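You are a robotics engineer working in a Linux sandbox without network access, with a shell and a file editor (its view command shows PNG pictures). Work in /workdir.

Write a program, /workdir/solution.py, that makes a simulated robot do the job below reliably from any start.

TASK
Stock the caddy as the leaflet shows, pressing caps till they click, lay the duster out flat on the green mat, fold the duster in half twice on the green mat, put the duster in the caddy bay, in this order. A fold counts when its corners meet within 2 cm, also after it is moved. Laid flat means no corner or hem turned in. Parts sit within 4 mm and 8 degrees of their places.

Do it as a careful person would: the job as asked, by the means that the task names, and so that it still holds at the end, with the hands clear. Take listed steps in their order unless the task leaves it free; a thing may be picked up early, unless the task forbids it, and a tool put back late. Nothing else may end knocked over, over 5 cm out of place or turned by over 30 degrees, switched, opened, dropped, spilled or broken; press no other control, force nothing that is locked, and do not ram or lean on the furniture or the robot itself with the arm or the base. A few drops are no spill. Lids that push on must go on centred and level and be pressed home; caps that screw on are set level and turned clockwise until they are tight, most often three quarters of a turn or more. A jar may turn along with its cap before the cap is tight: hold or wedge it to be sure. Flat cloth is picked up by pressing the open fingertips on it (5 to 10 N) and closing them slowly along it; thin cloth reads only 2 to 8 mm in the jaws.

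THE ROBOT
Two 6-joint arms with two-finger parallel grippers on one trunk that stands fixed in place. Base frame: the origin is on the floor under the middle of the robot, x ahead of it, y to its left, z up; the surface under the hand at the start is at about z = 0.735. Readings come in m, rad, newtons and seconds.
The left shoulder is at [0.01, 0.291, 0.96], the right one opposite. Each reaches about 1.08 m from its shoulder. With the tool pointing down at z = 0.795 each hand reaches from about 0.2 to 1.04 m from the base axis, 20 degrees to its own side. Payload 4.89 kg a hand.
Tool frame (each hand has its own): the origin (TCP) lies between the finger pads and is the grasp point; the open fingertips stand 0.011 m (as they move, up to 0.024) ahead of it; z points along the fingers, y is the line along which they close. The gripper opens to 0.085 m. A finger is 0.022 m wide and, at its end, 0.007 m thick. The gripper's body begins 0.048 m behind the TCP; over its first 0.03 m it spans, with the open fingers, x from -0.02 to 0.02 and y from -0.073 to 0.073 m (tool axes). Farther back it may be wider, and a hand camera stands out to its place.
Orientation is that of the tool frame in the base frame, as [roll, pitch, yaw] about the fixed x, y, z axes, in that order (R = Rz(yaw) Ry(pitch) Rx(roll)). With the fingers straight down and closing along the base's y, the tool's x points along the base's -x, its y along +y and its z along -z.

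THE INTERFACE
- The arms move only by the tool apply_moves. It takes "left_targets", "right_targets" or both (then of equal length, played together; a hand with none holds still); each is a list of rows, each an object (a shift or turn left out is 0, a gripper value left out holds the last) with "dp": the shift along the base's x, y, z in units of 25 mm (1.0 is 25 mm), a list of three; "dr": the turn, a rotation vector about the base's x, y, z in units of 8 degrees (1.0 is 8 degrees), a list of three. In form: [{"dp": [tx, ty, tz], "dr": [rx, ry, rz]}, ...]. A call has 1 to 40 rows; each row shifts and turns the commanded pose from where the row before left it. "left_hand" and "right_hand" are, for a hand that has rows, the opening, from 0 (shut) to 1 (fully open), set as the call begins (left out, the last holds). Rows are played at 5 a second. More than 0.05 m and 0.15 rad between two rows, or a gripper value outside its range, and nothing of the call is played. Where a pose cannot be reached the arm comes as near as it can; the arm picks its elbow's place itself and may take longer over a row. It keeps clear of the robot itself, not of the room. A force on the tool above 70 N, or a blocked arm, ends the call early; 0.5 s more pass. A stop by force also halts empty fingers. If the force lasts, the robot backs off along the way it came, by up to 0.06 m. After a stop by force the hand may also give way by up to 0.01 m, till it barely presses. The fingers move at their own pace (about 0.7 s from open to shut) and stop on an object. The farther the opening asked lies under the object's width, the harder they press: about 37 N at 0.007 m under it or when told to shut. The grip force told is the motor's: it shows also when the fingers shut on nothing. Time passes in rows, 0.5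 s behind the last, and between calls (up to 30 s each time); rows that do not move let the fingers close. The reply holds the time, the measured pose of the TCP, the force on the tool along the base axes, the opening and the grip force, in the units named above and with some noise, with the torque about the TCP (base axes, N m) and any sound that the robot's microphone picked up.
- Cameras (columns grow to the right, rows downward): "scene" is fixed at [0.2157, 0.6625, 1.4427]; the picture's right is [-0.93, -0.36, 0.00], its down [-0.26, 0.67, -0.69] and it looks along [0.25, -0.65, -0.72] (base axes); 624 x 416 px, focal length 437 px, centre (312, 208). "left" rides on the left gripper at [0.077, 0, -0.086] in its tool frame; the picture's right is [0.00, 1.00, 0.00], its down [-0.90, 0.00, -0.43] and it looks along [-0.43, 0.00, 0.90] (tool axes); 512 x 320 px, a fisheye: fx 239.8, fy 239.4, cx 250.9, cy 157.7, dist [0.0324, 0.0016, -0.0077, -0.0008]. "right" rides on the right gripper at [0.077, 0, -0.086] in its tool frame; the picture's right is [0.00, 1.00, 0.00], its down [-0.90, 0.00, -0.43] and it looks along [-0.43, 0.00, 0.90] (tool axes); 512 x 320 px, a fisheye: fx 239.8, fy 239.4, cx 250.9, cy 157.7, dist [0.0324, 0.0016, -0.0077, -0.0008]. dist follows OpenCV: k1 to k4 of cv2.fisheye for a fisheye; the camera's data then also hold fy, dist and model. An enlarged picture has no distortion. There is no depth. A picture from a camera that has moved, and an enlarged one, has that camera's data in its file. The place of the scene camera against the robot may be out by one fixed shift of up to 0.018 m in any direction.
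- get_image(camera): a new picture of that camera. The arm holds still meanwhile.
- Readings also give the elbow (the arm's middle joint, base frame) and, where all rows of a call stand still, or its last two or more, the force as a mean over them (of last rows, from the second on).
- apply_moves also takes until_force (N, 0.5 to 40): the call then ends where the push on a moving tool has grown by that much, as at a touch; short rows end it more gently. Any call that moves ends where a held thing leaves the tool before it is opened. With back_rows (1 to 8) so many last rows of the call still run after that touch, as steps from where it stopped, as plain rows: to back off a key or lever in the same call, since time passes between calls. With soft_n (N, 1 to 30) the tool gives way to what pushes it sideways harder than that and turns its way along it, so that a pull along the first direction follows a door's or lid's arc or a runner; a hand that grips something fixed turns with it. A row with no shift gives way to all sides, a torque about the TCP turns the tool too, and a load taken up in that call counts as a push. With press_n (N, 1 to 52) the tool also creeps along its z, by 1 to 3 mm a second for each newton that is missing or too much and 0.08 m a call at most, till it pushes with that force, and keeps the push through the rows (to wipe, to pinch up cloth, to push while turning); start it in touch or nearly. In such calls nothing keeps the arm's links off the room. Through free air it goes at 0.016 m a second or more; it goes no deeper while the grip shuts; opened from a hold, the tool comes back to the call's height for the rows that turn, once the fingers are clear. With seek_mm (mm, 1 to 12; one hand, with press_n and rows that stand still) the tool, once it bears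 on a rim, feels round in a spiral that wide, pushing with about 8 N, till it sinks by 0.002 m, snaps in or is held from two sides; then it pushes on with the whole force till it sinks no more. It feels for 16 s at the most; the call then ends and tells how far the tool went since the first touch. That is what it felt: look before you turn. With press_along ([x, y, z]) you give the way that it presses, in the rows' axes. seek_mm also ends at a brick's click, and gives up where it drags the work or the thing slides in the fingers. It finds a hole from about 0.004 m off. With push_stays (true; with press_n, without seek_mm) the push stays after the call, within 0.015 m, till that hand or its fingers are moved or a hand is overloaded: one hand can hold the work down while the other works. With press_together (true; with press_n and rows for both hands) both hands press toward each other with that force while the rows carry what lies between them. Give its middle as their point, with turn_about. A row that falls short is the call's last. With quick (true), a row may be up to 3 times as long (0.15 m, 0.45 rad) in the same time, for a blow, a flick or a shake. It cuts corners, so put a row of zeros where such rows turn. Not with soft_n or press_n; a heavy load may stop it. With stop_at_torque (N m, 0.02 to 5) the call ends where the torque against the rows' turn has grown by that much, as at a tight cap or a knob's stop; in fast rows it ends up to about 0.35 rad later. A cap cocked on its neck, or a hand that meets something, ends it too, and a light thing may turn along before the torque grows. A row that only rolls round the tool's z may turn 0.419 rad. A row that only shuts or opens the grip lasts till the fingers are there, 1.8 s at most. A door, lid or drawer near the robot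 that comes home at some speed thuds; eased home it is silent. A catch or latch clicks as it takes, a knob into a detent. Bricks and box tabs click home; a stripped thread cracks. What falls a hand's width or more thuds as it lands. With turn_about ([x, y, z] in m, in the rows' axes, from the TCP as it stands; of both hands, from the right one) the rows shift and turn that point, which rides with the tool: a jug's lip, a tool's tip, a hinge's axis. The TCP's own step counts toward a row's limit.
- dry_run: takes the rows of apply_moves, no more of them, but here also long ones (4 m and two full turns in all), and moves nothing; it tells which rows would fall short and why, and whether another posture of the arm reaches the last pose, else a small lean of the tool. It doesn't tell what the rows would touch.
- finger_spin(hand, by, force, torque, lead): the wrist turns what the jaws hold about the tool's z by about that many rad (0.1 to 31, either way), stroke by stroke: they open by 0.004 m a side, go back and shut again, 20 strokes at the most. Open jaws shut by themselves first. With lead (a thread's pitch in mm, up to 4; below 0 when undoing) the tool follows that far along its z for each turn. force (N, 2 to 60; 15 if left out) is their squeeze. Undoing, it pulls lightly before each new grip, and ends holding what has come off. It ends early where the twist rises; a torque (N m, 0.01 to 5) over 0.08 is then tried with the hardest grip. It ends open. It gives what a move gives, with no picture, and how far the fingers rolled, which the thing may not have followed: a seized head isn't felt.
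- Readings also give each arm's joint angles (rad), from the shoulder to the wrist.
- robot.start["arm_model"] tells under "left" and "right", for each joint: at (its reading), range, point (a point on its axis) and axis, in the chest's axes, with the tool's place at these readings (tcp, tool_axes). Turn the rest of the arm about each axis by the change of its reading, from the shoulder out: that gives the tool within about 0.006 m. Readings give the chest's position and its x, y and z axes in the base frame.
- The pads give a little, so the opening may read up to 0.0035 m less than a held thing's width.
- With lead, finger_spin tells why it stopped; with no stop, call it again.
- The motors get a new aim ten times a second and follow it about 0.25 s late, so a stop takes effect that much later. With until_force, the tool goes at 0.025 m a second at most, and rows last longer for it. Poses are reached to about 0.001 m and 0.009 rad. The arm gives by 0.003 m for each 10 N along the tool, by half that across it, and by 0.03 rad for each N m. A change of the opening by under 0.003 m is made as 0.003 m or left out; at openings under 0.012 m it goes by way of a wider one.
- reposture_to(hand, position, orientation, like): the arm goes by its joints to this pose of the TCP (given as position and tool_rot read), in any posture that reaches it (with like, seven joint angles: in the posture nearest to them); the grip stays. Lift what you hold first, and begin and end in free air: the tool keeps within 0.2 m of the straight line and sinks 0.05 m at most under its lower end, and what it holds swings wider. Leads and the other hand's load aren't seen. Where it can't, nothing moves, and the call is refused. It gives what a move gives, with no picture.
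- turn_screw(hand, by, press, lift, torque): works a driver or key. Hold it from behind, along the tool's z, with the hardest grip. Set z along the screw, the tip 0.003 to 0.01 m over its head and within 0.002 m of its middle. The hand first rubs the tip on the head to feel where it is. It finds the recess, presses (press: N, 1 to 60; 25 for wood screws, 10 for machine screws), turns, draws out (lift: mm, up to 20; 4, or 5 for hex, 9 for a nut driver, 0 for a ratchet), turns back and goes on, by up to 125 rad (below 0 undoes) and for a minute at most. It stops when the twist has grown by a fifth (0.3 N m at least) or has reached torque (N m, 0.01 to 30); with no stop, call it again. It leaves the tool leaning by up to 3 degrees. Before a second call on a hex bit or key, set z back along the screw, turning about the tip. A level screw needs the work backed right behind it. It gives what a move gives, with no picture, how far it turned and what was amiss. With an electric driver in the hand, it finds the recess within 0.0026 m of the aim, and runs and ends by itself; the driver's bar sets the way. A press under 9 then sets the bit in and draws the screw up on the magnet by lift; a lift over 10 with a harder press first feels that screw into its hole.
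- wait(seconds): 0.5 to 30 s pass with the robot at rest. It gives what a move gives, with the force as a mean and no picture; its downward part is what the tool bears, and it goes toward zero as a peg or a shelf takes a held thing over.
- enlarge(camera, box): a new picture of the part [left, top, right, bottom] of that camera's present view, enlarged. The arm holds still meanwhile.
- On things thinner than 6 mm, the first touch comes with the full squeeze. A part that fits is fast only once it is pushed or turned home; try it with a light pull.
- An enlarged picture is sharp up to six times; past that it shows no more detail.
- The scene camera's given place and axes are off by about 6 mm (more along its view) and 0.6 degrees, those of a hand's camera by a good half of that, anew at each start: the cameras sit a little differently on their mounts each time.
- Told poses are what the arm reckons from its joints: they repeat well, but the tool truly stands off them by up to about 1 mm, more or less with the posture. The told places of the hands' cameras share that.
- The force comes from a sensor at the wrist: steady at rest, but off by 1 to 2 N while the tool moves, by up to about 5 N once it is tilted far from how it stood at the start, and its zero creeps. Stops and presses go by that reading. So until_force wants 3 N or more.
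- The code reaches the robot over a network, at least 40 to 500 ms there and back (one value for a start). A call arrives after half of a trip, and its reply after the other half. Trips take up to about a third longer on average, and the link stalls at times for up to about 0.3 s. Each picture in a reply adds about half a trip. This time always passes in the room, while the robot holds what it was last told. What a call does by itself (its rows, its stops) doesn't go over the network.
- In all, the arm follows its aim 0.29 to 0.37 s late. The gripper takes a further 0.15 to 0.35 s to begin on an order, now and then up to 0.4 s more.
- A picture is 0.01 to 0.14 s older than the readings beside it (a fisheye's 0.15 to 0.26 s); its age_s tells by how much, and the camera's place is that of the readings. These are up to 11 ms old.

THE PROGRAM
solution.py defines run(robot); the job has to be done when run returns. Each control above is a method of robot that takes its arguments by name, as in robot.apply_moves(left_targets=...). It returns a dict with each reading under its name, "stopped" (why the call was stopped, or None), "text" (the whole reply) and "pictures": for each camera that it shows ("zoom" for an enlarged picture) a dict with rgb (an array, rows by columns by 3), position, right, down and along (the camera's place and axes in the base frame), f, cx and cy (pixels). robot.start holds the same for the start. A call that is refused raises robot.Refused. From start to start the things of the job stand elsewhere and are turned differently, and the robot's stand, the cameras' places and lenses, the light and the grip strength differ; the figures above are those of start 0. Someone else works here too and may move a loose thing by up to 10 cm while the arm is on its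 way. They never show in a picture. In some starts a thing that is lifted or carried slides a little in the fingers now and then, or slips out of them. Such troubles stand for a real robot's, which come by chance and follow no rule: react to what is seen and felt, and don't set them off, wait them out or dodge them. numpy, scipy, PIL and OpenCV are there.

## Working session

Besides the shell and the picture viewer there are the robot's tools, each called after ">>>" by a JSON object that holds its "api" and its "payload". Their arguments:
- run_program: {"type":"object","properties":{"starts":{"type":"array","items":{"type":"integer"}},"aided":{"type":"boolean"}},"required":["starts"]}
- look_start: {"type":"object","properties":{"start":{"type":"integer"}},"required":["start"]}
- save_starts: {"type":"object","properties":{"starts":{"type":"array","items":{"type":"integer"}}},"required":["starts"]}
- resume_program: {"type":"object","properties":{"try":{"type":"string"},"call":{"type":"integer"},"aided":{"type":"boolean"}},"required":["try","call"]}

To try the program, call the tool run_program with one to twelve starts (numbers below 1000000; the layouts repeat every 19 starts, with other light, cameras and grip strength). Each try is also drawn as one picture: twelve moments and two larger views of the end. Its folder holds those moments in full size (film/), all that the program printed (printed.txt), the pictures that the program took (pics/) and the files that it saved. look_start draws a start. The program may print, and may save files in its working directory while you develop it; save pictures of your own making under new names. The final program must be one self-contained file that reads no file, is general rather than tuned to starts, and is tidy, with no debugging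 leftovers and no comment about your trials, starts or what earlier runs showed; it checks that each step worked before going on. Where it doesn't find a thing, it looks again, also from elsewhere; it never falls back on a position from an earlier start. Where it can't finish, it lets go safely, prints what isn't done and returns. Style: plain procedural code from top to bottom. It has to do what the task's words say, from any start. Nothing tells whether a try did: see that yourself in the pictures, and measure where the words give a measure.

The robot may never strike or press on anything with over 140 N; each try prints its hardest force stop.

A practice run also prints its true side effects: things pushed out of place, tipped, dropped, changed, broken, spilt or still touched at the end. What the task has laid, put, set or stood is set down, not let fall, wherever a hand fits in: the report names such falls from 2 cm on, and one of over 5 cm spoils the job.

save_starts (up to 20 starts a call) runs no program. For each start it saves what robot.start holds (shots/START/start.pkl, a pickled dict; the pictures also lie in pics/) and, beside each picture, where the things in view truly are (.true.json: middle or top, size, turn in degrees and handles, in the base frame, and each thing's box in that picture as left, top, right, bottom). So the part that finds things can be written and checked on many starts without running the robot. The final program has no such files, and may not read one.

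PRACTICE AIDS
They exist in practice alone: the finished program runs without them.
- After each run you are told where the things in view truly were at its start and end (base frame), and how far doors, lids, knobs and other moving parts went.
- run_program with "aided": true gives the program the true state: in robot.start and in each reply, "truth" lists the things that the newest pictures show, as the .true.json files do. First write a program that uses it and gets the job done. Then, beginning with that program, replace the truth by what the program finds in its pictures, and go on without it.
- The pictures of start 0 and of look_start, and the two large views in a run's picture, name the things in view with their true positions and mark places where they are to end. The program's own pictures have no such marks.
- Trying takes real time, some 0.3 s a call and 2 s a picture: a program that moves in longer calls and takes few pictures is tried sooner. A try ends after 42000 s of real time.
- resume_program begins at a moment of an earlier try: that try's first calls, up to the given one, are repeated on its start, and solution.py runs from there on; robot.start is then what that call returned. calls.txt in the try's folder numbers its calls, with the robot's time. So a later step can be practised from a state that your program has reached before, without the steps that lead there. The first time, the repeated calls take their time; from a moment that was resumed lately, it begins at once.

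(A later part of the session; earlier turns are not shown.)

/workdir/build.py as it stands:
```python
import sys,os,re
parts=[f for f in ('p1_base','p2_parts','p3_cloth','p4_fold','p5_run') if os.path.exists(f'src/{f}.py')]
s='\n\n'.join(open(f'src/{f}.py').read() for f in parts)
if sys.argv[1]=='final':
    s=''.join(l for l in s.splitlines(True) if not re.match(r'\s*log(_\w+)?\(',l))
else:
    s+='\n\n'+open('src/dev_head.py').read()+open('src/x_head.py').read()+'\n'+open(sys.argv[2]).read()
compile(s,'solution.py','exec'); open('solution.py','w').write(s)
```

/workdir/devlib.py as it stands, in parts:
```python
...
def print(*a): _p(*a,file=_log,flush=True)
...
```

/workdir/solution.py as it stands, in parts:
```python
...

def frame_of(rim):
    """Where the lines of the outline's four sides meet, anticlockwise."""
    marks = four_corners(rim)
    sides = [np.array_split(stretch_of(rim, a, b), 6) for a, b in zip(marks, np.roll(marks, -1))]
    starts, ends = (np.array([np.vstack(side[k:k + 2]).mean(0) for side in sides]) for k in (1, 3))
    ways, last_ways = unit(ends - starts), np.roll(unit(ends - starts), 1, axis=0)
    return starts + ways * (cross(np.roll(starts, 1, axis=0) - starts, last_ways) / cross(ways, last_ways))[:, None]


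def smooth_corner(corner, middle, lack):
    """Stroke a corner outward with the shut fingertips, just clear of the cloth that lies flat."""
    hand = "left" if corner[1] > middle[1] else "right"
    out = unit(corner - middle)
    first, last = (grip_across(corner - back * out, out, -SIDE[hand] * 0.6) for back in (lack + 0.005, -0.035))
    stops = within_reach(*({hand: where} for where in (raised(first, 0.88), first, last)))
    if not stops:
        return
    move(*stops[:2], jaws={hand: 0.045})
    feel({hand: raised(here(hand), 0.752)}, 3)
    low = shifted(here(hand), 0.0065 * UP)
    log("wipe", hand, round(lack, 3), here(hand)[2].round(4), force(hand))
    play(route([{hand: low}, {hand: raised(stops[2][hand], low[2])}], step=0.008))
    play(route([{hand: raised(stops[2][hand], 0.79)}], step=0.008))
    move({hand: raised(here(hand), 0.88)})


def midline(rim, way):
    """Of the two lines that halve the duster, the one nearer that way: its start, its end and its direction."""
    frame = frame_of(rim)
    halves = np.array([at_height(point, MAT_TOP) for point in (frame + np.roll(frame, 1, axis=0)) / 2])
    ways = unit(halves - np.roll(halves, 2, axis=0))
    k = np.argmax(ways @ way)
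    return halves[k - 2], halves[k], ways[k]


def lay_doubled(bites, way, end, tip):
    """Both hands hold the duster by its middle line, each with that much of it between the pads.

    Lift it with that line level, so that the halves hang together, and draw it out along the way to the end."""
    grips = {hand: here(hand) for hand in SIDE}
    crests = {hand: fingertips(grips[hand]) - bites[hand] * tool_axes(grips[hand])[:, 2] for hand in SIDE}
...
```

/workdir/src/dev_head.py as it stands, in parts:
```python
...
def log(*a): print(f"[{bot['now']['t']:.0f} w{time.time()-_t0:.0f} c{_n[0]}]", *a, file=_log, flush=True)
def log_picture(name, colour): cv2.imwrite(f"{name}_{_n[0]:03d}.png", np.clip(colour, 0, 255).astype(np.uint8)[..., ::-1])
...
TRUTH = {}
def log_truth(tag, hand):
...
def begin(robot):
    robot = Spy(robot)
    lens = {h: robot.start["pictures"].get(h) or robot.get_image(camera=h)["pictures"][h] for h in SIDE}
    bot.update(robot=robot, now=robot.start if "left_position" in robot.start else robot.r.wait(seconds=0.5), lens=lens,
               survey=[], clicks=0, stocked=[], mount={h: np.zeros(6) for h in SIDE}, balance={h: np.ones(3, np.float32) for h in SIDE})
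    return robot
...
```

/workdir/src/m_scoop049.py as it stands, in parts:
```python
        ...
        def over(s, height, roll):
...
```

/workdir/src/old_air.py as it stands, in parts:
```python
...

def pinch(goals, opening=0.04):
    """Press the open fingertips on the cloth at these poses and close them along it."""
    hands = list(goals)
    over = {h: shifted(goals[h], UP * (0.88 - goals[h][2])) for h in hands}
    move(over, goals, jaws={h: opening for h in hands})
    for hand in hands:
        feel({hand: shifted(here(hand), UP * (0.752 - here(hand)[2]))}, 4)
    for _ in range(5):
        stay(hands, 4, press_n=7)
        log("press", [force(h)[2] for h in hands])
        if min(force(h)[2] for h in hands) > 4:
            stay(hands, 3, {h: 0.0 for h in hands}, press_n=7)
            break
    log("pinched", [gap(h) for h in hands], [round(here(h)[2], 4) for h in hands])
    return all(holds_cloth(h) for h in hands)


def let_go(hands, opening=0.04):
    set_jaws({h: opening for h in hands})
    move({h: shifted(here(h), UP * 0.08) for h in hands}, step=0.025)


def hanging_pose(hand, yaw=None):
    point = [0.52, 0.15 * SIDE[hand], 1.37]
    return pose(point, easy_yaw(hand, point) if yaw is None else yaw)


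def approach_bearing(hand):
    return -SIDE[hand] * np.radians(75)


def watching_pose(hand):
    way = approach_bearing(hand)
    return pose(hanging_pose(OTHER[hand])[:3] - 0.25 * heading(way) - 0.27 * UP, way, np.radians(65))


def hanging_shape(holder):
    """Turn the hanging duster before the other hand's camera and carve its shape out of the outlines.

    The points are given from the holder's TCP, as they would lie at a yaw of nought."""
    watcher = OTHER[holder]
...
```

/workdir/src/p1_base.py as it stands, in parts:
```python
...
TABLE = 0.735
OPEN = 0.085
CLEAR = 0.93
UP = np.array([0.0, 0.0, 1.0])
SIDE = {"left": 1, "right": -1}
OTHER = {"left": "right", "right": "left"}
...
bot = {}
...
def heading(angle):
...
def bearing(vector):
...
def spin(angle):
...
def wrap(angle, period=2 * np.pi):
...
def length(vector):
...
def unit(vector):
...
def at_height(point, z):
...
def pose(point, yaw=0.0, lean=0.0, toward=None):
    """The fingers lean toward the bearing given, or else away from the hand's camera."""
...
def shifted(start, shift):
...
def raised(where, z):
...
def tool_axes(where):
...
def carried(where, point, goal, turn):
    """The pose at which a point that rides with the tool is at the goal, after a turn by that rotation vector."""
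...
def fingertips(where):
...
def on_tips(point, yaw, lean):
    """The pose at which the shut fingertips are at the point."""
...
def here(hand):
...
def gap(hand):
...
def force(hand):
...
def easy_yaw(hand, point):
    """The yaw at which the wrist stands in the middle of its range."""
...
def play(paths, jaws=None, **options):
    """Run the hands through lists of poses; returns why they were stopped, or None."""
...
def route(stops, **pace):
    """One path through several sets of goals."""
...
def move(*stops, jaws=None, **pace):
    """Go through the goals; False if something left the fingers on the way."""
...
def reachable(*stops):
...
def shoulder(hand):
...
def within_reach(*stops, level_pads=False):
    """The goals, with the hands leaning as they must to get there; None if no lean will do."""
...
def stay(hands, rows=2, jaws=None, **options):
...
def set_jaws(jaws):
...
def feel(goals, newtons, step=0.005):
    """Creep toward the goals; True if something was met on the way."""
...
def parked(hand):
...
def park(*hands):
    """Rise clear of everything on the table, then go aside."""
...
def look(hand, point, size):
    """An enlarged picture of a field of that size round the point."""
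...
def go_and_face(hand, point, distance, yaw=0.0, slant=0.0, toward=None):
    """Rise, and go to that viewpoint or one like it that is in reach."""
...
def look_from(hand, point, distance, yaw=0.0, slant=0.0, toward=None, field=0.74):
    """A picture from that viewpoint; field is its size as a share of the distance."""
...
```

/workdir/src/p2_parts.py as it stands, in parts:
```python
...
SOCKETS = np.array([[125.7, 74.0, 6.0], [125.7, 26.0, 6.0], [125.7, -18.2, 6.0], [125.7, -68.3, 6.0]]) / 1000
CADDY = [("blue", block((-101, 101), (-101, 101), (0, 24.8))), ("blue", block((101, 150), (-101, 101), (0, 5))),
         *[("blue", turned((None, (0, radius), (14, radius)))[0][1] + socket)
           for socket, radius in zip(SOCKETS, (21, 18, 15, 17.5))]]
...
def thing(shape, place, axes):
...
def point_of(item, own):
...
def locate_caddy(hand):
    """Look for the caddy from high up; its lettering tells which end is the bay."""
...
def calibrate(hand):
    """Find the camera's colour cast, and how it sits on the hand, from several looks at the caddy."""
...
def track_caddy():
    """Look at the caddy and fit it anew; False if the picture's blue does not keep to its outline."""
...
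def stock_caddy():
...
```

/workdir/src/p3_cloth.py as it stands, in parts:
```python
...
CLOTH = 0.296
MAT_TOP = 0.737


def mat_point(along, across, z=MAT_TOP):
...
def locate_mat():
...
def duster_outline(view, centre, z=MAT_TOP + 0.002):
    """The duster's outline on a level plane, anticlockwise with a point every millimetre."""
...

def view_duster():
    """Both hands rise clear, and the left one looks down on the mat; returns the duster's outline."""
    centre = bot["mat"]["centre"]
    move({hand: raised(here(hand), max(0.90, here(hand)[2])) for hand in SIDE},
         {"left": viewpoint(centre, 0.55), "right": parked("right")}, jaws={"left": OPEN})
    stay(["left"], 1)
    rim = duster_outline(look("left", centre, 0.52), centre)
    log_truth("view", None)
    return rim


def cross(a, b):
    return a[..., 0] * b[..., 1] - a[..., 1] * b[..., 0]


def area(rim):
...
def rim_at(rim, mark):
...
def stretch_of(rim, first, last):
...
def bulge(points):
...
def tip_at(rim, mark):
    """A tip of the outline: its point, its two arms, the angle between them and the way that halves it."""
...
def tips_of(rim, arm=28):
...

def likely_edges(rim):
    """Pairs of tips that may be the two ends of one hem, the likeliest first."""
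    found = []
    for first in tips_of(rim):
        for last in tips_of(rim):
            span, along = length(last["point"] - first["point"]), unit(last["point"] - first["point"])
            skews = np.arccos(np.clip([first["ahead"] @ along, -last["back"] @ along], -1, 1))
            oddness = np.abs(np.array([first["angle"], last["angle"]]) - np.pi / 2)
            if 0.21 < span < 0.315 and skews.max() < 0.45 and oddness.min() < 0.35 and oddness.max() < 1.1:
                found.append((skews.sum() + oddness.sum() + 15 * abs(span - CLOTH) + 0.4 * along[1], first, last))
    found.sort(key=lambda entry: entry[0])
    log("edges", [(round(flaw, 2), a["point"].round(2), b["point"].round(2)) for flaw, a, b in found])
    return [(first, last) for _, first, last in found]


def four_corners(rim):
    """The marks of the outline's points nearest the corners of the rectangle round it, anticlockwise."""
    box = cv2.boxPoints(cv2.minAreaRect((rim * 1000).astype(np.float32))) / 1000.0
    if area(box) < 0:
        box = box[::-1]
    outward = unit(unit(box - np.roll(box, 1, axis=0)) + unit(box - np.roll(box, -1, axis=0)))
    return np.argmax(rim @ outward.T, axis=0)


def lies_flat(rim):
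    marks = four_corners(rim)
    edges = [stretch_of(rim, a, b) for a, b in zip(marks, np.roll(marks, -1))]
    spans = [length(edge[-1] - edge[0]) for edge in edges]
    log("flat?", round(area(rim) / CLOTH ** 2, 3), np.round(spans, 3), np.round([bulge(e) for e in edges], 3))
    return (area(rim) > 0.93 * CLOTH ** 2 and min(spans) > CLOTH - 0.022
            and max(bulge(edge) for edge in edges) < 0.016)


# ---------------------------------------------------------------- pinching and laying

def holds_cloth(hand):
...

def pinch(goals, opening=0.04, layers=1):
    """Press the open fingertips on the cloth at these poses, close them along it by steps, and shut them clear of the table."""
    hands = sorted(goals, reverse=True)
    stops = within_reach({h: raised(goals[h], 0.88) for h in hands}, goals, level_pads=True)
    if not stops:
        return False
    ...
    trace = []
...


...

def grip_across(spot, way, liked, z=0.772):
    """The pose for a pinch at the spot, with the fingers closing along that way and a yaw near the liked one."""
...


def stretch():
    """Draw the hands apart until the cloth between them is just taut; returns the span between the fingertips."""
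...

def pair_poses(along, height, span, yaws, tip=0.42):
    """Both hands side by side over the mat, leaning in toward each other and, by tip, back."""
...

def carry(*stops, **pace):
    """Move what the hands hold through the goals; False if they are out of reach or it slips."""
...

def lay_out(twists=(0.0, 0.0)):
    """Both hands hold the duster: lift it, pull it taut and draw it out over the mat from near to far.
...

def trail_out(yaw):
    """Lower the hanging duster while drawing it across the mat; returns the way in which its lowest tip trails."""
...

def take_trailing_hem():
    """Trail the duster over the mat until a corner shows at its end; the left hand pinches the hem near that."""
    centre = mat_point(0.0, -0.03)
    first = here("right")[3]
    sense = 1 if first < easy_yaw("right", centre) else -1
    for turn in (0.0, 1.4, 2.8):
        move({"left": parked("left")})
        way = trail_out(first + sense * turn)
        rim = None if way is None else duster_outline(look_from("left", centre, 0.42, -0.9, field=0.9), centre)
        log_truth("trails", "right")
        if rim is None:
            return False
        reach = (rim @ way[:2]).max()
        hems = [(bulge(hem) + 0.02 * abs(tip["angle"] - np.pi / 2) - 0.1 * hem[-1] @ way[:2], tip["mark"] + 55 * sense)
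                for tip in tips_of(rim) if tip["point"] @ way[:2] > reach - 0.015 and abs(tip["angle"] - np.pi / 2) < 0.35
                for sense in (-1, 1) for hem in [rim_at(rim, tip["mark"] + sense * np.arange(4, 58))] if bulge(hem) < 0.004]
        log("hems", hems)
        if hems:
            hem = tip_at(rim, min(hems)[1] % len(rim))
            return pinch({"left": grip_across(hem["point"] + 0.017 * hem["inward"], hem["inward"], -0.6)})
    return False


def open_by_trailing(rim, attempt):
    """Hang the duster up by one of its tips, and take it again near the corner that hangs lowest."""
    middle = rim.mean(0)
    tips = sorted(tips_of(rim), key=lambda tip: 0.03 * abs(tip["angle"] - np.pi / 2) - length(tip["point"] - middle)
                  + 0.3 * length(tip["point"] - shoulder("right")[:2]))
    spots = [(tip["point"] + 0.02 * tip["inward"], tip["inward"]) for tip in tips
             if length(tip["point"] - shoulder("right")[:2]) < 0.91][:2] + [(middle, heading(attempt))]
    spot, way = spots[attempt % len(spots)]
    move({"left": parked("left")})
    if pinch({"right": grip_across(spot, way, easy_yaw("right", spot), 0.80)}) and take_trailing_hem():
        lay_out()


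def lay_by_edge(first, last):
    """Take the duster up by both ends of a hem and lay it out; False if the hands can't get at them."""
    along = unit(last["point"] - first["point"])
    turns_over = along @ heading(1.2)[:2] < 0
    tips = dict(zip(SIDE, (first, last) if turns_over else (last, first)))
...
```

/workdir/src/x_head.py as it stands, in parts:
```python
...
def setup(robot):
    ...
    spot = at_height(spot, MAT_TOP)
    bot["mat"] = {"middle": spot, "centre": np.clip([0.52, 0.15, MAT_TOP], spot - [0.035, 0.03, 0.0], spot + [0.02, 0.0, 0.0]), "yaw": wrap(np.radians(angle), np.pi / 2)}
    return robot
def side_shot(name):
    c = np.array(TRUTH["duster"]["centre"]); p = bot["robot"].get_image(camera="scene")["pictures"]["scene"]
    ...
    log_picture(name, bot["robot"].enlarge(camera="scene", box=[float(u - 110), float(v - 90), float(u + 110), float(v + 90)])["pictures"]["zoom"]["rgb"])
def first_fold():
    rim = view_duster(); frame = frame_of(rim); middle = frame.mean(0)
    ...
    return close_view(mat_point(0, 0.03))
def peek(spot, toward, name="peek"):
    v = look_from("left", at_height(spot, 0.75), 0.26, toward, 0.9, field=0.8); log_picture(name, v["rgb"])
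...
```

View /workdir/v/b.png

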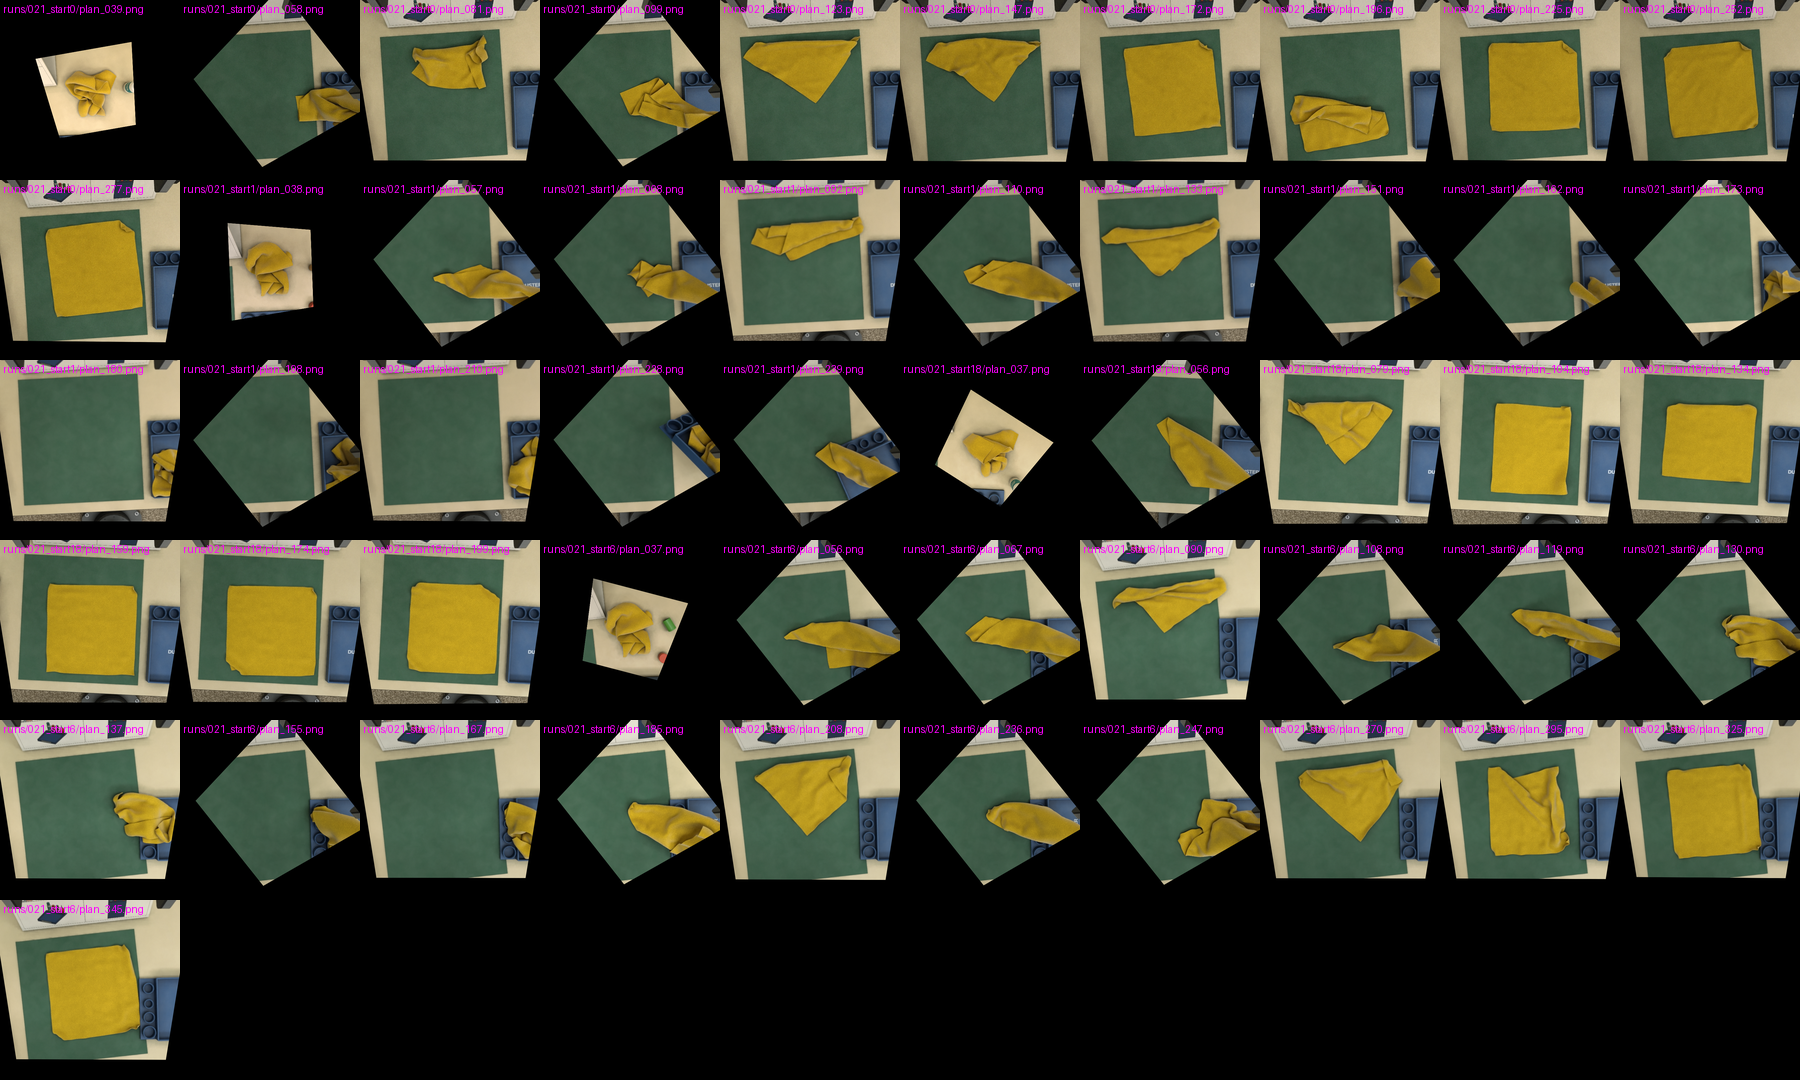

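```bash
cd /workdir && mkdir -p old && cp src/p3_cloth.py old/p3_049.py && cp src/p4_fold.py old/p4_049.py && python3 - <<'E'
p='src/p3_cloth.py'; s=open(p).read()
def between(a,b,new):
    global s
    i=s.index(a); j=s.index(b) if b else len(s); s=s[:i]+new+s[j:]
s=s.replace("spot + [0.02, 0.0, 0.0])","spot + [0.03, 0.0, 0.0])")
between("def view_duster","def cross",'''def view_duster(spot, distance):
    """Look down on the duster, first at that spot and then all over the table; returns its outline."""
    for lookout in [spot, *(mat_point(along, across) for across in (-0.33, 0.0, -0.6, 0.3) for along in (0.18, -0.12))]:
        for _ in range(3):
            hand = "left" if lookout[1] > mat_point(0.0, -0.2)[1] else "right"
            park(OTHER[hand])
            set_jaws({hand: OPEN})
            rim = duster_outline(look_from(hand, lookout, distance, field=0.95), lookout)
            log_truth("view", None)
            if rim is None:
                break
            middle = (rim.min(0) + rim.max(0)) / 2
            if np.abs(rim - lookout[:2]).max() < 0.42 * distance or length(middle - lookout[:2]) < 0.02:
                return rim
            lookout = at_height(middle, MAT_TOP)
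    raise RuntimeError("the duster is not to be found")


''')
between("def likely_edges","def four_corners",'''def likely_edges(rim):
    """Pairs of tips that may be the two ends of one hem, the likeliest first."""
    found = []
    for first in tips_of(rim):
        for last in tips_of(rim):
            span, along = length(last["point"] - first["point"]), unit(last["point"] - first["point"])
            skews = np.arccos(np.clip([first["ahead"] @ along, -last["back"] @ along], -1, 1))
            oddness = np.abs(np.array([first["angle"], last["angle"]]) - np.pi / 2)
            if 0.17 < span < 0.32 and ((skews < 0.6) & (oddness < 0.35)).any() and skews.max() < 0.9:
                found.append((skews.sum() + oddness.sum() + 15 * abs(span - CLOTH) + 0.4 * along[1], first, last))
    found.sort(key=lambda entry: entry[0])
    log("edges", [(round(float(flaw), 2), a["point"].round(2).tolist(), b["point"].round(2).tolist()) for flaw, a, b in found])
    return [(first, last) for _, first, last in found if clear_of_caddy(first["point"]) and clear_of_caddy(last["point"])]


''')
between("def lies_flat","# ---------------------------------------------------------------- pinching",'''def frame_of(rim):
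    """Where the lines of the outline's four sides meet, anticlockwise."""
    marks = four_corners(rim)
    sides = [stretch_of(rim, a, b) for a, b in zip(marks, np.roll(marks, -1))]
    starts, ends = (np.array([side[k * len(side) // 6:(k + 2) * len(side) // 6 + 1].mean(0) for side in sides]) for k in (1, 3))
    ways, last_ways = unit(ends - starts), np.roll(unit(ends - starts), 1, axis=0)
    return starts + ways * (cross(np.roll(starts, 1, axis=0) - starts, last_ways) / (cross(ways, last_ways) + 1e-9))[:, None]


def midline(rim, way):
    """Of the two lines that halve the duster, the one nearer that way: its start, its end and its direction."""
    frame = frame_of(rim)
    halves = np.array([at_height(point, MAT_TOP) for point in (frame + np.roll(frame, 1, axis=0)) / 2])
    ways = unit(halves - np.roll(halves, 2, axis=0))
    k = np.argmax(ways @ way)
    return halves[k - 2], halves[k], ways[k]


def folded(rim, folds):
    """Is this the outline of the duster with so many folds, its layers flush and no corner or hem turned in?"""
    frame = frame_of(rim)
    sides = np.sort(length(frame - np.roll(frame, 1, axis=0)))
    surplus = sides - CLOTH * np.repeat([0.5 if folds > 0 else 1.0, 0.5 if folds > 1 else 1.0], 2)
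    lacks = length(rim[:, None] - frame).min(0)
    inside = np.array([cv2.pointPolygonTest(frame.astype(np.float32), point.tolist(), True) for point in rim[::4]])
    log("folded?", folds, "share", round(area(rim) / CLOTH ** 2, 2), *(((surplus * 1000).round(), (lacks * 1000).round(), round(inside.min() * 1000), round(inside.max() * 1000)) if abs(surplus).max() < 0.05 else ()))
    return -0.015 < surplus.min() and surplus.max() < 0.016 and lacks.max() < 0.011 + 0.002 * folds and abs(inside).max() < 0.012


def on_mat(rim):
    return (np.abs((rim - bot["mat"]["middle"][:2]) @ spin(bot["mat"]["yaw"])[:2, :2]) < [0.212, 0.202]).all()


def on_caddy(points):
    """Level points in the caddy's own axes."""
    return (points[..., :2] - bot["caddy"]["place"][:2]) @ bot["caddy"]["axes"][:2, :2]


def clear_of_caddy(spot):
    """Is there room for a pinch at the spot, off the bay's walls and away from the parts?"""
    own = on_caddy(spot)
    return abs(np.abs(own).max() - 0.099) > 0.045 and length(SOCKETS[:, :2] - own).min() > 0.125


''')
between("def pinch","def grip_across",'''def pinch(goals, opening=0.04):
    """Press the open fingertips on the cloth at these poses, close them along it by steps, and shut them clear of the table."""
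    hands = sorted(goals, reverse=True)
    stops = within_reach({h: raised(goals[h], 0.90) for h in hands}, goals, level_pads=True)
    if not stops:
        return False
    move(*stops, jaws={h: opening for h in hands})
    for hand in hands:
        feel({hand: raised(here(hand), 0.752)}, 3)
    for width in np.linspace(opening, 0.01, 5):
        stay(hands, 2 if width == opening else 1, {h: width for h in hands}, press_n=5)
    move({h: shifted(here(h), 0.004 * UP) for h in hands})
    set_jaws({h: 0.0 for h in hands})
    log("pinched", hands, [gap(h) for h in hands], [float(round(here(h)[2], 4)) for h in hands])
    return all(holds_cloth(h) for h in hands)


def scoop(hand, edge, inward, layers, push=0.007):
    """Take all layers by their edge: one pad pushes against it on the mat and lifts it, and the other closes on it."""
    wide, floor = 0.055 if layers < 4 else 0.07, 0.0
    slant = (0.0004 + 0.002 * layers) / wide
    yaw = grip_across(edge, inward, 0.0)[3]

    def pad_at(reach, height, lean, opening=wide):
        where = pose([0.0, 0.0, 0.0], yaw, lean, bearing(inward))
        across = np.sin(lean) * UP + np.cos(lean) * inward
        ahead = (0.024 - 0.013 * (opening / OPEN) ** 2.7) * tool_axes(where)[:, 2]
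        return {hand: shifted(where, edge + reach * inward + (floor + height) * UP + opening / 2 * across - ahead)}

    approach = pad_at(-0.015, 0.15, slant), pad_at(-0.015, 0.012, slant)
    if not reachable(*approach, pad_at(push + 0.012, 0.013, SCOOP_LEAN, 0.0)):
        return False
    move(*approach, jaws={hand: wide})
    for _ in range(3):
        feel(pad_at(-0.015, -0.006, slant), 3)
        if here(hand)[2] < pad_at(0.0, 0.004, slant)[hand][2]:
            break
    else:
        return False
    floor = here(hand)[2] - pad_at(0.0, 0.0, slant)[hand][2]
    play(route([pad_at(push, 0.0, slant)], step=0.004), press_n=3)
    play(route([pad_at(push + 0.006, 0.006, slant), pad_at(push + 0.011, 0.011, SCOOP_LEAN / 2),
                pad_at(push + 0.012, 0.013, SCOOP_LEAN)], step=0.003, turn=0.09))
    log_peek(hand)
    for opening in np.linspace(wide, 0.0, 5)[1:]:
        play(route([pad_at(push + 0.012, 0.013, SCOOP_LEAN, opening)]), {hand: opening})
    stay([hand], 2)
    log("scooped", hand, layers, round(floor, 4), gap(hand))
    return holds_cloth(hand) and (layers == 1 or gap(hand) > 0.0017)


def let_go():
    """Open the hands that are down at the cloth and draw them off it, back along the fingers and then up."""
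    hands = [hand for hand in SIDE if here(hand)[2] < 0.85 or holds_cloth(hand)]
    if hands:
        set_jaws({hand: max(0.016, gap(hand) + 0.008) for hand in hands})
        away = {hand: shifted(here(hand), [*(-0.055 * here(hand)[4:]), 0.015]) for hand in hands}
        play(route([away, {hand: shifted(away[hand], 0.06 * UP) for hand in hands}], step=0.012))
        move({hand: raised(here(hand), max(0.92, here(hand)[2])) for hand in hands}, jaws={hand: 0.04 for hand in hands})


def set_down():
    """Lower the duster onto the mat if a hand still holds it up, and let go."""
    high = [hand for hand in SIDE if holds_cloth(hand) and fingertips(here(hand))[2] > MAT_TOP + 0.04]
    if len(high) == 1 and not holds_cloth(OTHER[high[0]]):
        park(OTHER[high[0]])
    if high:
        middle = np.mean([fingertips(here(hand)) for hand in high], axis=0)
        goals = mat_point(-0.08, 0.0, min(middle[2], MAT_TOP + 0.25)), mat_point(0.07, 0.0, MAT_TOP + 0.03)
        carry(*({hand: shifted(here(hand), goal - middle) for hand in high} for goal in goals), step=0.02)
    let_go()


''')
between("def pair_poses","def carry",'''def pair_poses(along, height, span, yaws, lean, tip=0.42):
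    """Both hands side by side over the mat, leaning in toward each other and, by tip, back."""
    return {hand: on_tips(mat_point(along, side * span / 2, MAT_TOP + height), yaws[hand],
                          spin(bot["mat"]["yaw"]) @ [-tip, -side * lean, 0.0]) for hand, side in SIDE.items()}


''')
between("def lay_out","def trail_out",'''def lay_out(twists=(0.0, 0.0), scooped=False):
    """Both hands hold the duster: lift it, pull it taut and draw it out over the mat from near to far.

    The left hand has turned by the twists when the duster hangs and when it lies, the right one the other way."""
    left, right = here("left"), here("right")
    apart = fingertips(left) - fingertips(right)
    span, lean, end = (CLOTH - 0.012, SCOOP_LEAN, 0.135) if scooped else (length(apart) - 0.01, 0.42, 0.125)
    turn = wrap(bot["mat"]["yaw"] + np.pi / 2 - bearing(apart))
    hanging, lying = ({"left": left[3] + turn + twist, "right": right[3] + turn - twist} for twist in twists)
    if not carry({h: shifted(here(h), 0.05 * UP) for h in SIDE}, pair_poses(-0.10, 0.33, span, hanging, lean, 0.2),
                 step=0.03, ease=0.5):
        return
    if not scooped:
        span = stretch()
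    log_truth("stretched", "left")
    if holds_cloth("left") and holds_cloth("right") and carry(pair_poses(-0.22, 0.30, span, hanging, lean), step=0.025, ease=1.0):
        stay(list(SIDE), 3)
        tip = 0.15 if scooped else 0.42
        carry(pair_poses(-0.12, 0.225, span, hanging, lean), pair_poses(end - 0.05, 0.045, span, lying, lean, tip),
              pair_poses(end, 0.016, span, lying, lean, tip), step=0.02)


''')
between("def take_trailing_hem",None,'''def take_trailing_hem():
    """Trail the duster over the mat until a corner shows at its end; the left hand pinches the hem near that."""
    centre = mat_point(0.0, -0.03)
    first = here("right")[3]
    sense = 1 if first < easy_yaw("right", centre) else -1
    for turn in (0.0, 1.4):
        move({"left": parked("left")}, jaws={"left": OPEN})
        way = trail_out(first + sense * turn)
        rim = None if way is None else duster_outline(look_from("left", centre, 0.42, -0.9, field=0.9), centre)
        log_truth("trails", "right")
        if rim is None:
            return False
        end = np.argmax(rim @ way[:2])
        hems = [(bulge(hem) + 0.02 * abs(tip["angle"] - np.pi / 2) - 0.1 * hem[-1] @ way[:2], tip["mark"] + 55 * side)
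                for tip in tips_of(rim) if (rim[end] - tip["point"]) @ way[:2] < 0.015 and abs(tip["angle"] - np.pi / 2) < 0.35
                for side in (-1, 1) for hem in [rim_at(rim, tip["mark"] + side * np.arange(4, 58))] if bulge(hem) < 0.004]
        log("hems", len(hems))
        if hems:
            break
    hem = tip_at(rim, min(hems)[1] % len(rim) if hems else end)
    spot = hem["point"] + 0.017 * hem["inward"]
    return (clear_of_caddy(spot) and length(spot - here("right")[:2]) > 0.13
            and pinch({"left": grip_across(spot, hem["inward"], -0.6, 0.785)}))


def open_by_trailing(rim, tries):
    """Hang the duster up by one of its tips, and take it again near the corner that hangs lowest."""
    middle = rim.mean(0)
    tips = sorted(tips_of(rim), key=lambda tip: 0.06 * abs(tip["angle"] - np.pi / 2) - length(tip["point"] - middle)
                  + 0.3 * length(tip["point"] - shoulder("right")[:2]))
    outer = [(tip["point"] + 0.02 * tip["inward"], tip["inward"]) for tip in tips]
    inner = [(point + share * (middle - point), middle - point) for share in (0.7, 0.35) for point in rim[::60]]
    spots = [entry for group, count in ((outer, 2), (inner, 1)) for entry in
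             [(spot, way) for spot, way in group if clear_of_caddy(spot) and length(spot - shoulder("right")[:2]) < 0.90][:count]]
    park("left")
    if spots:
        spot, way = spots[tries % len(spots)]
        if pinch({"right": grip_across(spot, way, easy_yaw("right", spot), 0.81)}) and take_trailing_hem():
            lay_out()
    elif clear_of_caddy(middle):
        park("right")
        if pinch({"left": grip_across(middle, heading(tries), easy_yaw("left", middle), 0.81)}):
            carry({"left": shifted(here("left"), 0.25 * UP)}, step=0.03)


def lay_by_corners(rim, tries):
    """Where the near hem lies clean, take the duster up by the very edge of its ends and lay it out, turned over."""
    ahead = heading(bot["mat"]["yaw"])
    near, _, along = midline(rim, ahead)
    frame = frame_of(rim)
    corners = sorted(frame[np.argsort(length(frame - near[:2]))[:2]], key=lambda corner: corner[1])
    leftward = at_height(unit(corners[1] - corners[0]), 0.0)
    if (abs(length(corners[1] - corners[0]) - CLOTH) > 0.018 or abs(leftward @ along) > 0.2 or along @ ahead < 0.85
            or max(length(rim - corner).min() for corner in corners) > 0.012):
        return False
    park("left")
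    log("corner lay")
    if all(scoop(hand, at_height(corner, MAT_TOP) + 0.012 * along, -SIDE[hand] * leftward, 1, 0.007 + 0.003 * (tries % 2))
           for hand, corner in zip(("right", "left"), corners)):
        lay_out((np.pi / 2, 2.5), scooped=True)
    return True


def lay_by_edge(first, last):
    """Pinch the duster at both ends of a hem and lay it out; False if the hands can't get at them."""
    along = unit(last["point"] - first["point"])
    turns_over = along @ heading(1.2)[:2] < 0
    tips = dict(zip(SIDE, (first, last) if turns_over else (last, first)))
    facing = bearing(tips["left"]["point"] - tips["right"]["point"]) - np.pi / 2
    twists = (np.pi / 4, np.pi / 2) if turns_over else (-np.pi / 4, 0.0)
    grips = {hand: grip_across(tip["point"] + 0.019 * tip["inward"], tip["inward"],
                               facing - SIDE[hand] * (np.pi / 2 + twists[0])) for hand, tip in tips.items()}
    if (length(grips["left"][:2] - grips["right"][:2]) < 0.16
            or not within_reach({h: raised(grips[h], 0.90) for h in SIDE}, grips, level_pads=True)):
        return False
    log("edge lay", "flip" if turns_over else "same")
    if pinch(grips, 0.046):
        lay_out(twists)
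    return True


def spread(rim, tries):
    """One step toward a duster that lies flat; a way that has been tried three times running gives place to a coarser one."""
    share = area(rim) / CLOTH ** 2
    worn = bot["lays"][-1] if len(bot["lays"]) > 2 and len(set(bot["lays"][-3:])) == 1 else None
    if share > 0.7 and worn != "corners" and lay_by_corners(rim, tries):
        bot["lays"].append("corners")
    elif share > (0.8 if worn == "edge" else 0.3) and any(lay_by_edge(*edge) for edge in likely_edges(rim)):
        bot["lays"].append("edge")
    else:
        bot["lays"].append("trailing")
        open_by_trailing(rim, 0 if bot["lays"][-2:-1] != ["trailing"] or share > 0.3 else tries)
''')
s=s.replace("MAT_TOP = 0.737\n","MAT_TOP = 0.737\nSCOOP_LEAN = 0.7\n")
open(p,'w').write(s)
E
cat > src/p4_fold.py <<'E'
# ---------------------------------------------------------------- folding and packing

def fold_once(rim, tries):
    """Pinch the middles of the near and far hems, lift until the halves hang together, and draw them out to the right."""
    ahead = heading(bot["mat"]["yaw"])
    rightward = np.cross(ahead, UP)
    near, far, along = midline(rim, ahead)
    inset = 0.02 + 0.005 * (tries % 2)
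    if not pinch({"left": pose(far - inset * along + 0.036 * UP, bearing(along) - np.pi),
                  "right": pose(near + inset * along + 0.036 * UP, bearing(along))}):
        return
    grips = {hand: here(hand) for hand in SIDE}
    crests = {hand: fingertips(grips[hand]) - 0.018 * tool_axes(grips[hand])[:, 2] for hand in SIDE}
    middle = (crests["left"] + crests["right"]) / 2
    swing = wrap(bearing(ahead) - bearing(along))

    def held(across, height, tip):
        turn = Rotation.from_rotvec(tip * ahead) * Rotation.from_rotvec(swing * UP)
        return {hand: carried(grips[hand], middle, mat_point(0.0, across, MAT_TOP + height), turn.as_rotvec()) for hand in SIDE}

    if carry({hand: shifted(grips[hand], 0.15 * UP) for hand in SIDE}, held(0.07, 0.175, 0.0), held(0.06, 0.15, 0.0),
             held(0.0, 0.11, 0.15), held(-0.092, 0.035, 0.5), held(-0.10, 0.025, 0.5), step=0.012):
        slip_off(list(SIDE), 0.04 * rightward)


def slip_off(hands, run):
    """Open the fingers and draw them off a fold level, which tips it over flat."""
    set_jaws({hand: gap(hand) + 0.012 for hand in hands})
    away = {hand: shifted(here(hand), run + 0.004 * UP) for hand in hands}
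    play(route([away, {hand: shifted(away[hand], 0.06 * UP) for hand in hands}], step=0.012))
    move({hand: raised(here(hand), 0.92) for hand in hands}, jaws={hand: 0.025 for hand in hands})


def fold_again(rim, tries):
    """Take both corners of the strip's near end and turn that end over onto the far one."""
    ahead = heading(bot["mat"]["yaw"])
    along = midline(rim, ahead)[2]
    leftward = np.cross(UP, along)
    corners = sorted((at_height(corner, MAT_TOP) for corner in frame_of(rim)), key=lambda corner: corner @ leftward)
    sides = {hand: sorted(pair, key=lambda corner: corner @ along) for hand, pair in (("right", corners[:2]), ("left", corners[2:]))}
    inset, push = ((0.02, 0.005), (0.012, 0.008), (0.028, 0.011))[tries % 3]
    park("left")
    if not all(scoop(hand, near + inset * along, -SIDE[hand] * leftward, 2, push) for hand, (near, _) in sides.items()):
        return
    log_truth("scooped", "left")

    def turned_over(share, height, roll):
        return {hand: on_tips((1 - share) * (near + inset * along) + share * (far - (inset + 0.004) * along)
                              - 0.009 * SIDE[hand] * leftward + height * UP, bearing(along) + SIDE[hand] * roll,
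                              -SIDE[hand] * leftward * SCOOP_LEAN * (0.94 + 3 * height)) for hand, (near, far) in sides.items()}

    for roll in (2.6, 2.4, 2.2, 2.0):
        stops = [turned_over(0.05, 0.04, 0.4), turned_over(0.25, 0.085, 1.2), turned_over(0.5, 0.115, 1.7),
                 turned_over(0.8, 0.07, min(roll, 2.3)), turned_over(1.0, 0.03, roll), turned_over(1.0, 0.02, roll)]
        if reachable(*stops):
            if not move(*stops, step=0.015):
                move(*stops[:2][::-1], turned_over(0.0, 0.016, 0.0), step=0.015)
            log_truth("placed", "left")
            return


def drag_into_bay(rim, tries):
    """Take the packet by its closed corner and draw it over a corner of the bay, along the bay's diagonal."""
    park("left")
    clear_mat()
    frame = frame_of(rim)
    corner = frame[np.argmax(frame @ heading(bot["mat"]["yaw"] - 2.1)[:2])]
    inward = at_height(unit(frame.mean(0) - corner), 0.0)
    corner = at_height(corner, MAT_TOP) + inward * ((rim - corner) @ inward[:2]).min()
    if not scoop("right", corner, inward, 4, 0.005 + 0.003 * (tries % 3)):
        return
    bay, sockets = at_height(bot["caddy"]["place"], MAT_TOP), bearing(bot["caddy"]["axes"][:, 0])
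    way = max((heading(sockets + turn) for turn in (-np.pi / 4, np.pi / 4)), key=lambda way: way @ (bay - corner))
    grip = here("right")
    yaw = grip[3] + wrap(bearing(way) - bearing(-inward))
    if carry(*({"right": where} for where in (
            on_tips(corner + 0.05 * UP, grip[3], grip[4:]), on_tips(bay - 0.17 * way + 0.055 * UP, yaw, -SCOOP_LEAN * way),
            on_tips(bay - 0.05 * way + 0.055 * UP, yaw, -0.4 * way), on_tips(bay + 0.06 * way + 0.05 * UP, yaw, 0.2 * heading(sockets)),
            on_tips(bay + 0.092 * way + 0.034 * UP, yaw, 0.2 * heading(sockets)))), step=0.012):
        log_peek("right")
        slip_off(["right"], 0.015 * way)


def pack_duster():
    """Look at the duster, do the step that its state calls for, and so on until it lies folded in the bay."""
    steps = (spread, fold_once, fold_again, drag_into_bay)
    stage, tries, spot = 0, 0, mat_point(0.18, -0.33)
    for _ in range(45):
        rim = view_duster(spot, 0.42 if stage else 0.55)
        if stage == 3 and np.abs(on_caddy(rim)).max() < 0.106 and folded(rim, 2):
            return
        reached = next((k for k in (min(stage + 1, 3), stage, 1) if k and folded(rim, k - 1) and on_mat(rim)), 0)
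        stage, tries = (reached, 0) if reached != stage else (stage, tries + 1)
        if tries > 3:
            stage = 0
        log("STAGE", stage, tries)
        try:
            steps[stage](rim, tries)
        except RuntimeError as trouble:
            print("trying again:", trouble)
            log("TROUBLE", traceback.format_exc()[-400:])
        set_down()
        spot = (mat_point(0.0, 0.0), mat_point(0.0, -0.03), mat_point(0.06, -0.03), bot["caddy"]["place"])[stage]
    raise RuntimeError("the duster won't come right")


# ---------------------------------------------------------------- moving the caddy

def see_caddy():
    go_and_face("right", bot["caddy"]["place"], 0.40, easy_yaw("right", bot["caddy"]["place"]))
    return track_caddy()


def carry_caddy(goal):
    """Take the caddy by a side wall, lift it a little and set it down as the goal stands."""
    caddy, pivot = bot["caddy"], np.array([0.025, 0.0, 0.0])
    facing = bearing(caddy["axes"][:, 0])
    turn = wrap(bearing(goal["axes"][:, 0]) - facing)
    start, end = point_of(caddy, pivot), at_height(point_of(goal, pivot), TABLE)
    easy = easy_yaw("right", (start + end) / 2) - turn / 2
    for side, (along, about) in [(side, way) for way in ((0.04, 0.0), (-0.01, np.pi)) for side in (1, -1)]:
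        grip = pose(point_of(caddy, np.array([along, side * 0.0985, 0.034])), easy + wrap(facing + about - easy))
        stops = [{"right": carried(grip, start, start + min(1.0, 1.5 * share) * (end - start) + 0.012 * UP, share * turn * UP)}
                 for share in np.linspace(0.0, 1.0, 7)]
        if reachable({"right": raised(grip, 0.90)}, *stops):
            break
    else:
        raise RuntimeError("the caddy is out of reach")
    move({"right": raised(grip, 0.90)}, {"right": shifted(grip, 0.03 * UP)}, jaws={"right": 0.016})
    feel({"right": grip}, 5)
    log("wall", side, along, round(turn, 2), (here("right") - grip)[:3].round(4), force("right"))
    if here("right")[2] < grip[2] + 0.008:
        set_jaws({"right": 0.0})
        log("wall gap", gap("right"), force("right"), bot["now"]["right_wrist_torque"])
        if gap("right") > 0.002 and move(stops[0], step=0.004):
            log_caddy_state()
            if not play(route(stops[1:], step=0.005, turn=0.04), until_force=15):
                bot["caddy"] = dict(goal, place=at_height(goal["place"], caddy["place"][2]))
            log_caddy_state()
            feel({"right": shifted(here("right"), -0.014 * UP)}, 8, 0.002)
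    set_jaws({"right": 0.016})
    move({"right": shifted(here("right"), 0.04 * UP)}, step=0.015)
    move({"right": raised(here("right"), CLEAR)})


def clear_mat():
    """Stand the caddy to the right of the mat, with a free corner of the bay toward it."""
    for _ in range(5):
        if not see_caddy():
            locate_caddy("right")
        facing = bearing(bot["caddy"]["axes"][:, 0])
        angle = min(bot["mat"]["yaw"] + np.radians([-60, -160]), key=lambda angle: abs(wrap(angle - facing)))
        place = bot["mat"]["middle"] + spin(bot["mat"]["yaw"]) @ [-0.075, -0.44, 0.0] - 0.025 * heading(angle)
        if length((place - bot["caddy"]["place"])[:2]) < 0.025 and abs(wrap(angle - facing)) < 0.2:
            return
        carry_caddy(thing(CADDY, place, spin(angle)))
    raise RuntimeError("the caddy can't be moved off the mat")


def put_caddy_back(home):
    for _ in range(3):
        if not see_caddy():
            return
        turn = wrap(bearing(home["axes"][:, 0]) - bearing(bot["caddy"]["axes"][:, 0]))
        if length((home["place"] - bot["caddy"]["place"])[:2]) < 0.025 and abs(turn) < 0.25:
            return
        carry_caddy(home)
E
cat > src/p5_run.py <<'E'
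# ---------------------------------------------------------------- the job

def do_job():
    park("left", "right")
    calibrate("left")
    locate_mat()
    park("left")
    calibrate("right")
    home = bot["caddy"]
    stock_caddy()
    clear_mat()
    pack_duster()
    put_caddy_back(home)
    park("left", "right")
E
cat >> src/dev_head.py <<'E'
PEEK = [False]
def log_peek(hand, size=0.12):
    if PEEK[0]: log_picture("peek", np.rot90(look(hand, fingertips(here(hand)), size)["rgb"], 2))
def log_caddy_state():
    if not TRUTH: return
    bot["robot"].get_image(camera="right"); t = TRUTH["cleaning caddy"]
    log(" T caddy", t["centre"], t["yaw"], t.get("tilt"), gap("right"), force("right"), bot["now"]["right_wrist_torque"])
E
sed -i 's/survey=\[\], clicks=0,/survey=[], lays=[], clicks=0,/' src/dev_head.py
python3 - <<'E'
p='/workdir/src/x_head.py'; s=open(p).read()
s=s[:s.index('def first_fold')]+s[s.index('def peek'):]
s=s.replace("spot + [0.02, 0.0, 0.0]","spot + [0.03, 0.0, 0.0]").replace('''    return robot
def side_shot''','''    t = TRUTH["caddy bay"]; bot["caddy"] = thing(CADDY, at_height(t["top"], TABLE), spin(np.radians(t["yaw"] + 90)))
    return robot
def side_shot''')
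open(p,'w').write(s)
E
cat > src/m_x.py <<'E'
def run(robot):
    robot = setup(robot); PEEK[0] = True
    try:
        for k in range(2):
            rim = view_duster(mat_point(0, 0), 0.55); folded(rim, 0)
            log(lay_by_corners(rim, k)); set_down()
        rim = view_duster(mat_point(0, 0), 0.55); folded(rim, 0)
    except Exception:
        log(traceback.format_exc()[-600:])
E
python3 build.py dev src/m_x.py
```

```text
(no output)
```

>>> {"api": "resume_program", "payload": {"try": "032_start0", "call": 172, "aided": true}}

```text
start 0: the program ran to its end; ended at 373 s after 53 calls; force stops 0; side effects: none; picture: runs/050_start0/film.png
truly, at the start (base frame, m): cleaning caddy middle [0.417, -0.156, 0.748], turned -88.0 degrees; cleaner bottle middle [0.706, -0.31, 0.779], turned -120.0 degrees; swab tube middle [0.391, -0.35, 0.77], turned -94.0 degrees; dusting brush middle [0.513, -0.306, 0.775], turned -5.0 degrees; air blower middle [0.398, -0.481, 0.787], turned 50.0 degrees; bottle cap middle [0.591, -0.359, 0.747], turned 0.0 degrees; tube cap middle [0.521, -0.357, 0.745], turned -156.0 degrees; brush cap middle [0.323, -0.324, 0.749], turned 140.0 degrees; duster middle [0.694, -0.178, 0.755], its own corners [[0.612, -0.231, 0.739], [0.607, -0.146, 0.741], [0.744, -0.201, 0.755], [0.746, -0.27, 0.736]], 21% lying open; green mat top [0.458, 0.171, 0.737], turned -86.0 degrees; caddy bay top [0.393, -0.156, 0.741], turned -88.0 degrees; radio housing middle [0.563, -0.574, 0.795], turned -86.0 degrees; short antenna middle [0.628, -0.499, 0.784], turned 94.0 degrees; channel knob middle [0.46, -0.531, 0.745], turned 94.0 degrees; antenna holder middle [0.628, -0.499, 0.747], turned -86.0 degrees; volume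 knob middle [0.435, -0.612, 0.743], turned 94.0 degrees
truly, at the end (base frame, m): cleaning caddy middle [0.418, -0.159, 0.748], turned -87.0 degrees; cleaner bottle middle [0.706, -0.31, 0.779], turned -120.0 degrees; swab tube middle [0.391, -0.35, 0.77], turned -94.0 degrees; dusting brush middle [0.513, -0.306, 0.775], turned -5.0 degrees; air blower middle [0.398, -0.481, 0.787], turned 50.0 degrees; bottle cap middle [0.591, -0.359, 0.747], turned 0.0 degrees; tube cap middle [0.521, -0.357, 0.745], turned -156.0 degrees; brush cap middle [0.323, -0.324, 0.749], turned 140.0 degrees; duster middle [0.485, 0.142, 0.739], its own corners [[0.359, -0.015, 0.744], [0.326, 0.266, 0.74], [0.612, 0.297, 0.75], [0.621, 0.032, 0.756]], 96% lying open; green mat top [0.458, 0.171, 0.737], turned -86.0 degrees; caddy bay top [0.394, -0.16, 0.741], turned -87.0 degrees; radio housing middle [0.563, -0.574, 0.795], turned -86.0 degrees; short antenna middle [0.628, -0.499, 0.784], turned 94.0 degrees; channel knob middle [0.46, -0.531, 0.745], turned 94.0 degrees; antenna holder middle [0.628, -0.499, 0.747], turned -86.0 degrees; volume knob middle [0.435, -0.612, 0.743], turned 94.0 degrees
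truly, parts that move: spares carton right top flap turns from 90 (shut) to 0 (open) degrees: -0 at the start, -0 to -0 on the way, -0 at the end; spares carton back top flap turns from 90 (shut) to 0 (open) degrees: 0 at the start, 0 to 0 on the way, 0 at the end; spares carton right wall turns from 90 (shut) to 0 (open) degrees: 2 at the start, 2 to 2 on the way, 2 at the end; spares carton back wall turns from 90 (shut) to 0 (open) degrees: 178 at the start, 178 to 178 on the way, 178 at the end
```

```bash
cd /workdir && cut -c1-220 runs/050_start0/log.txt; rm v/b.png; python3 mont.py v/b.png 4 0.6 $(ls runs/050_start0/peek* runs/050_start0/plan*)
```

```text
[297 w10 c9]  T view 0.97 0.755 [[357, -20, 738], [326, 266, 740], [612, 297, 750], [622, 32, 755]]
[297 w10 c9] folded? 0 share 0.97 [-8. -1. -0.  2.] [ 3.  4. 28.  7.] -2 21
[301 w14 c10] corner lay
[320 w92 c21] scooped right 1 -0.0003 0.0015
[320 w93 c22] DRY left hand would fall short: row 5 (row 5: the arm would meet the robot's body; short by 0.005 m and 0.367 rad; no clear posture reaches the 
[320 w93 c22] True
[335 w123 c31]  T view 0.96 0.755 [[358, -13, 744], [326, 266, 740], [612, 297, 750], [622, 32, 755]]
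[335 w123 c31] folded? 0 share 0.97 [-12.   1.   1.   1.] [ 3.  8. 30.  7.] -3 22
[338 w127 c32] corner lay
[359 w198 c43] scooped right 1 0.0001 0.0024
[359 w199 c44] DRY left hand would fall short: row 5 (row 5: the arm would meet the robot's body; short by 0.003 m and 0.349 rad; no clear posture reaches the 
[359 w199 c44] True
[373 w226 c53]  T view 0.96 0.756 [[359, -15, 744], [326, 266, 740], [612, 297, 750], [621, 32, 756]]
[373 w226 c53] folded? 0 share 0.97 [-12.   0.   1.   1.] [ 3.  8. 31.  7.] -3 22
```

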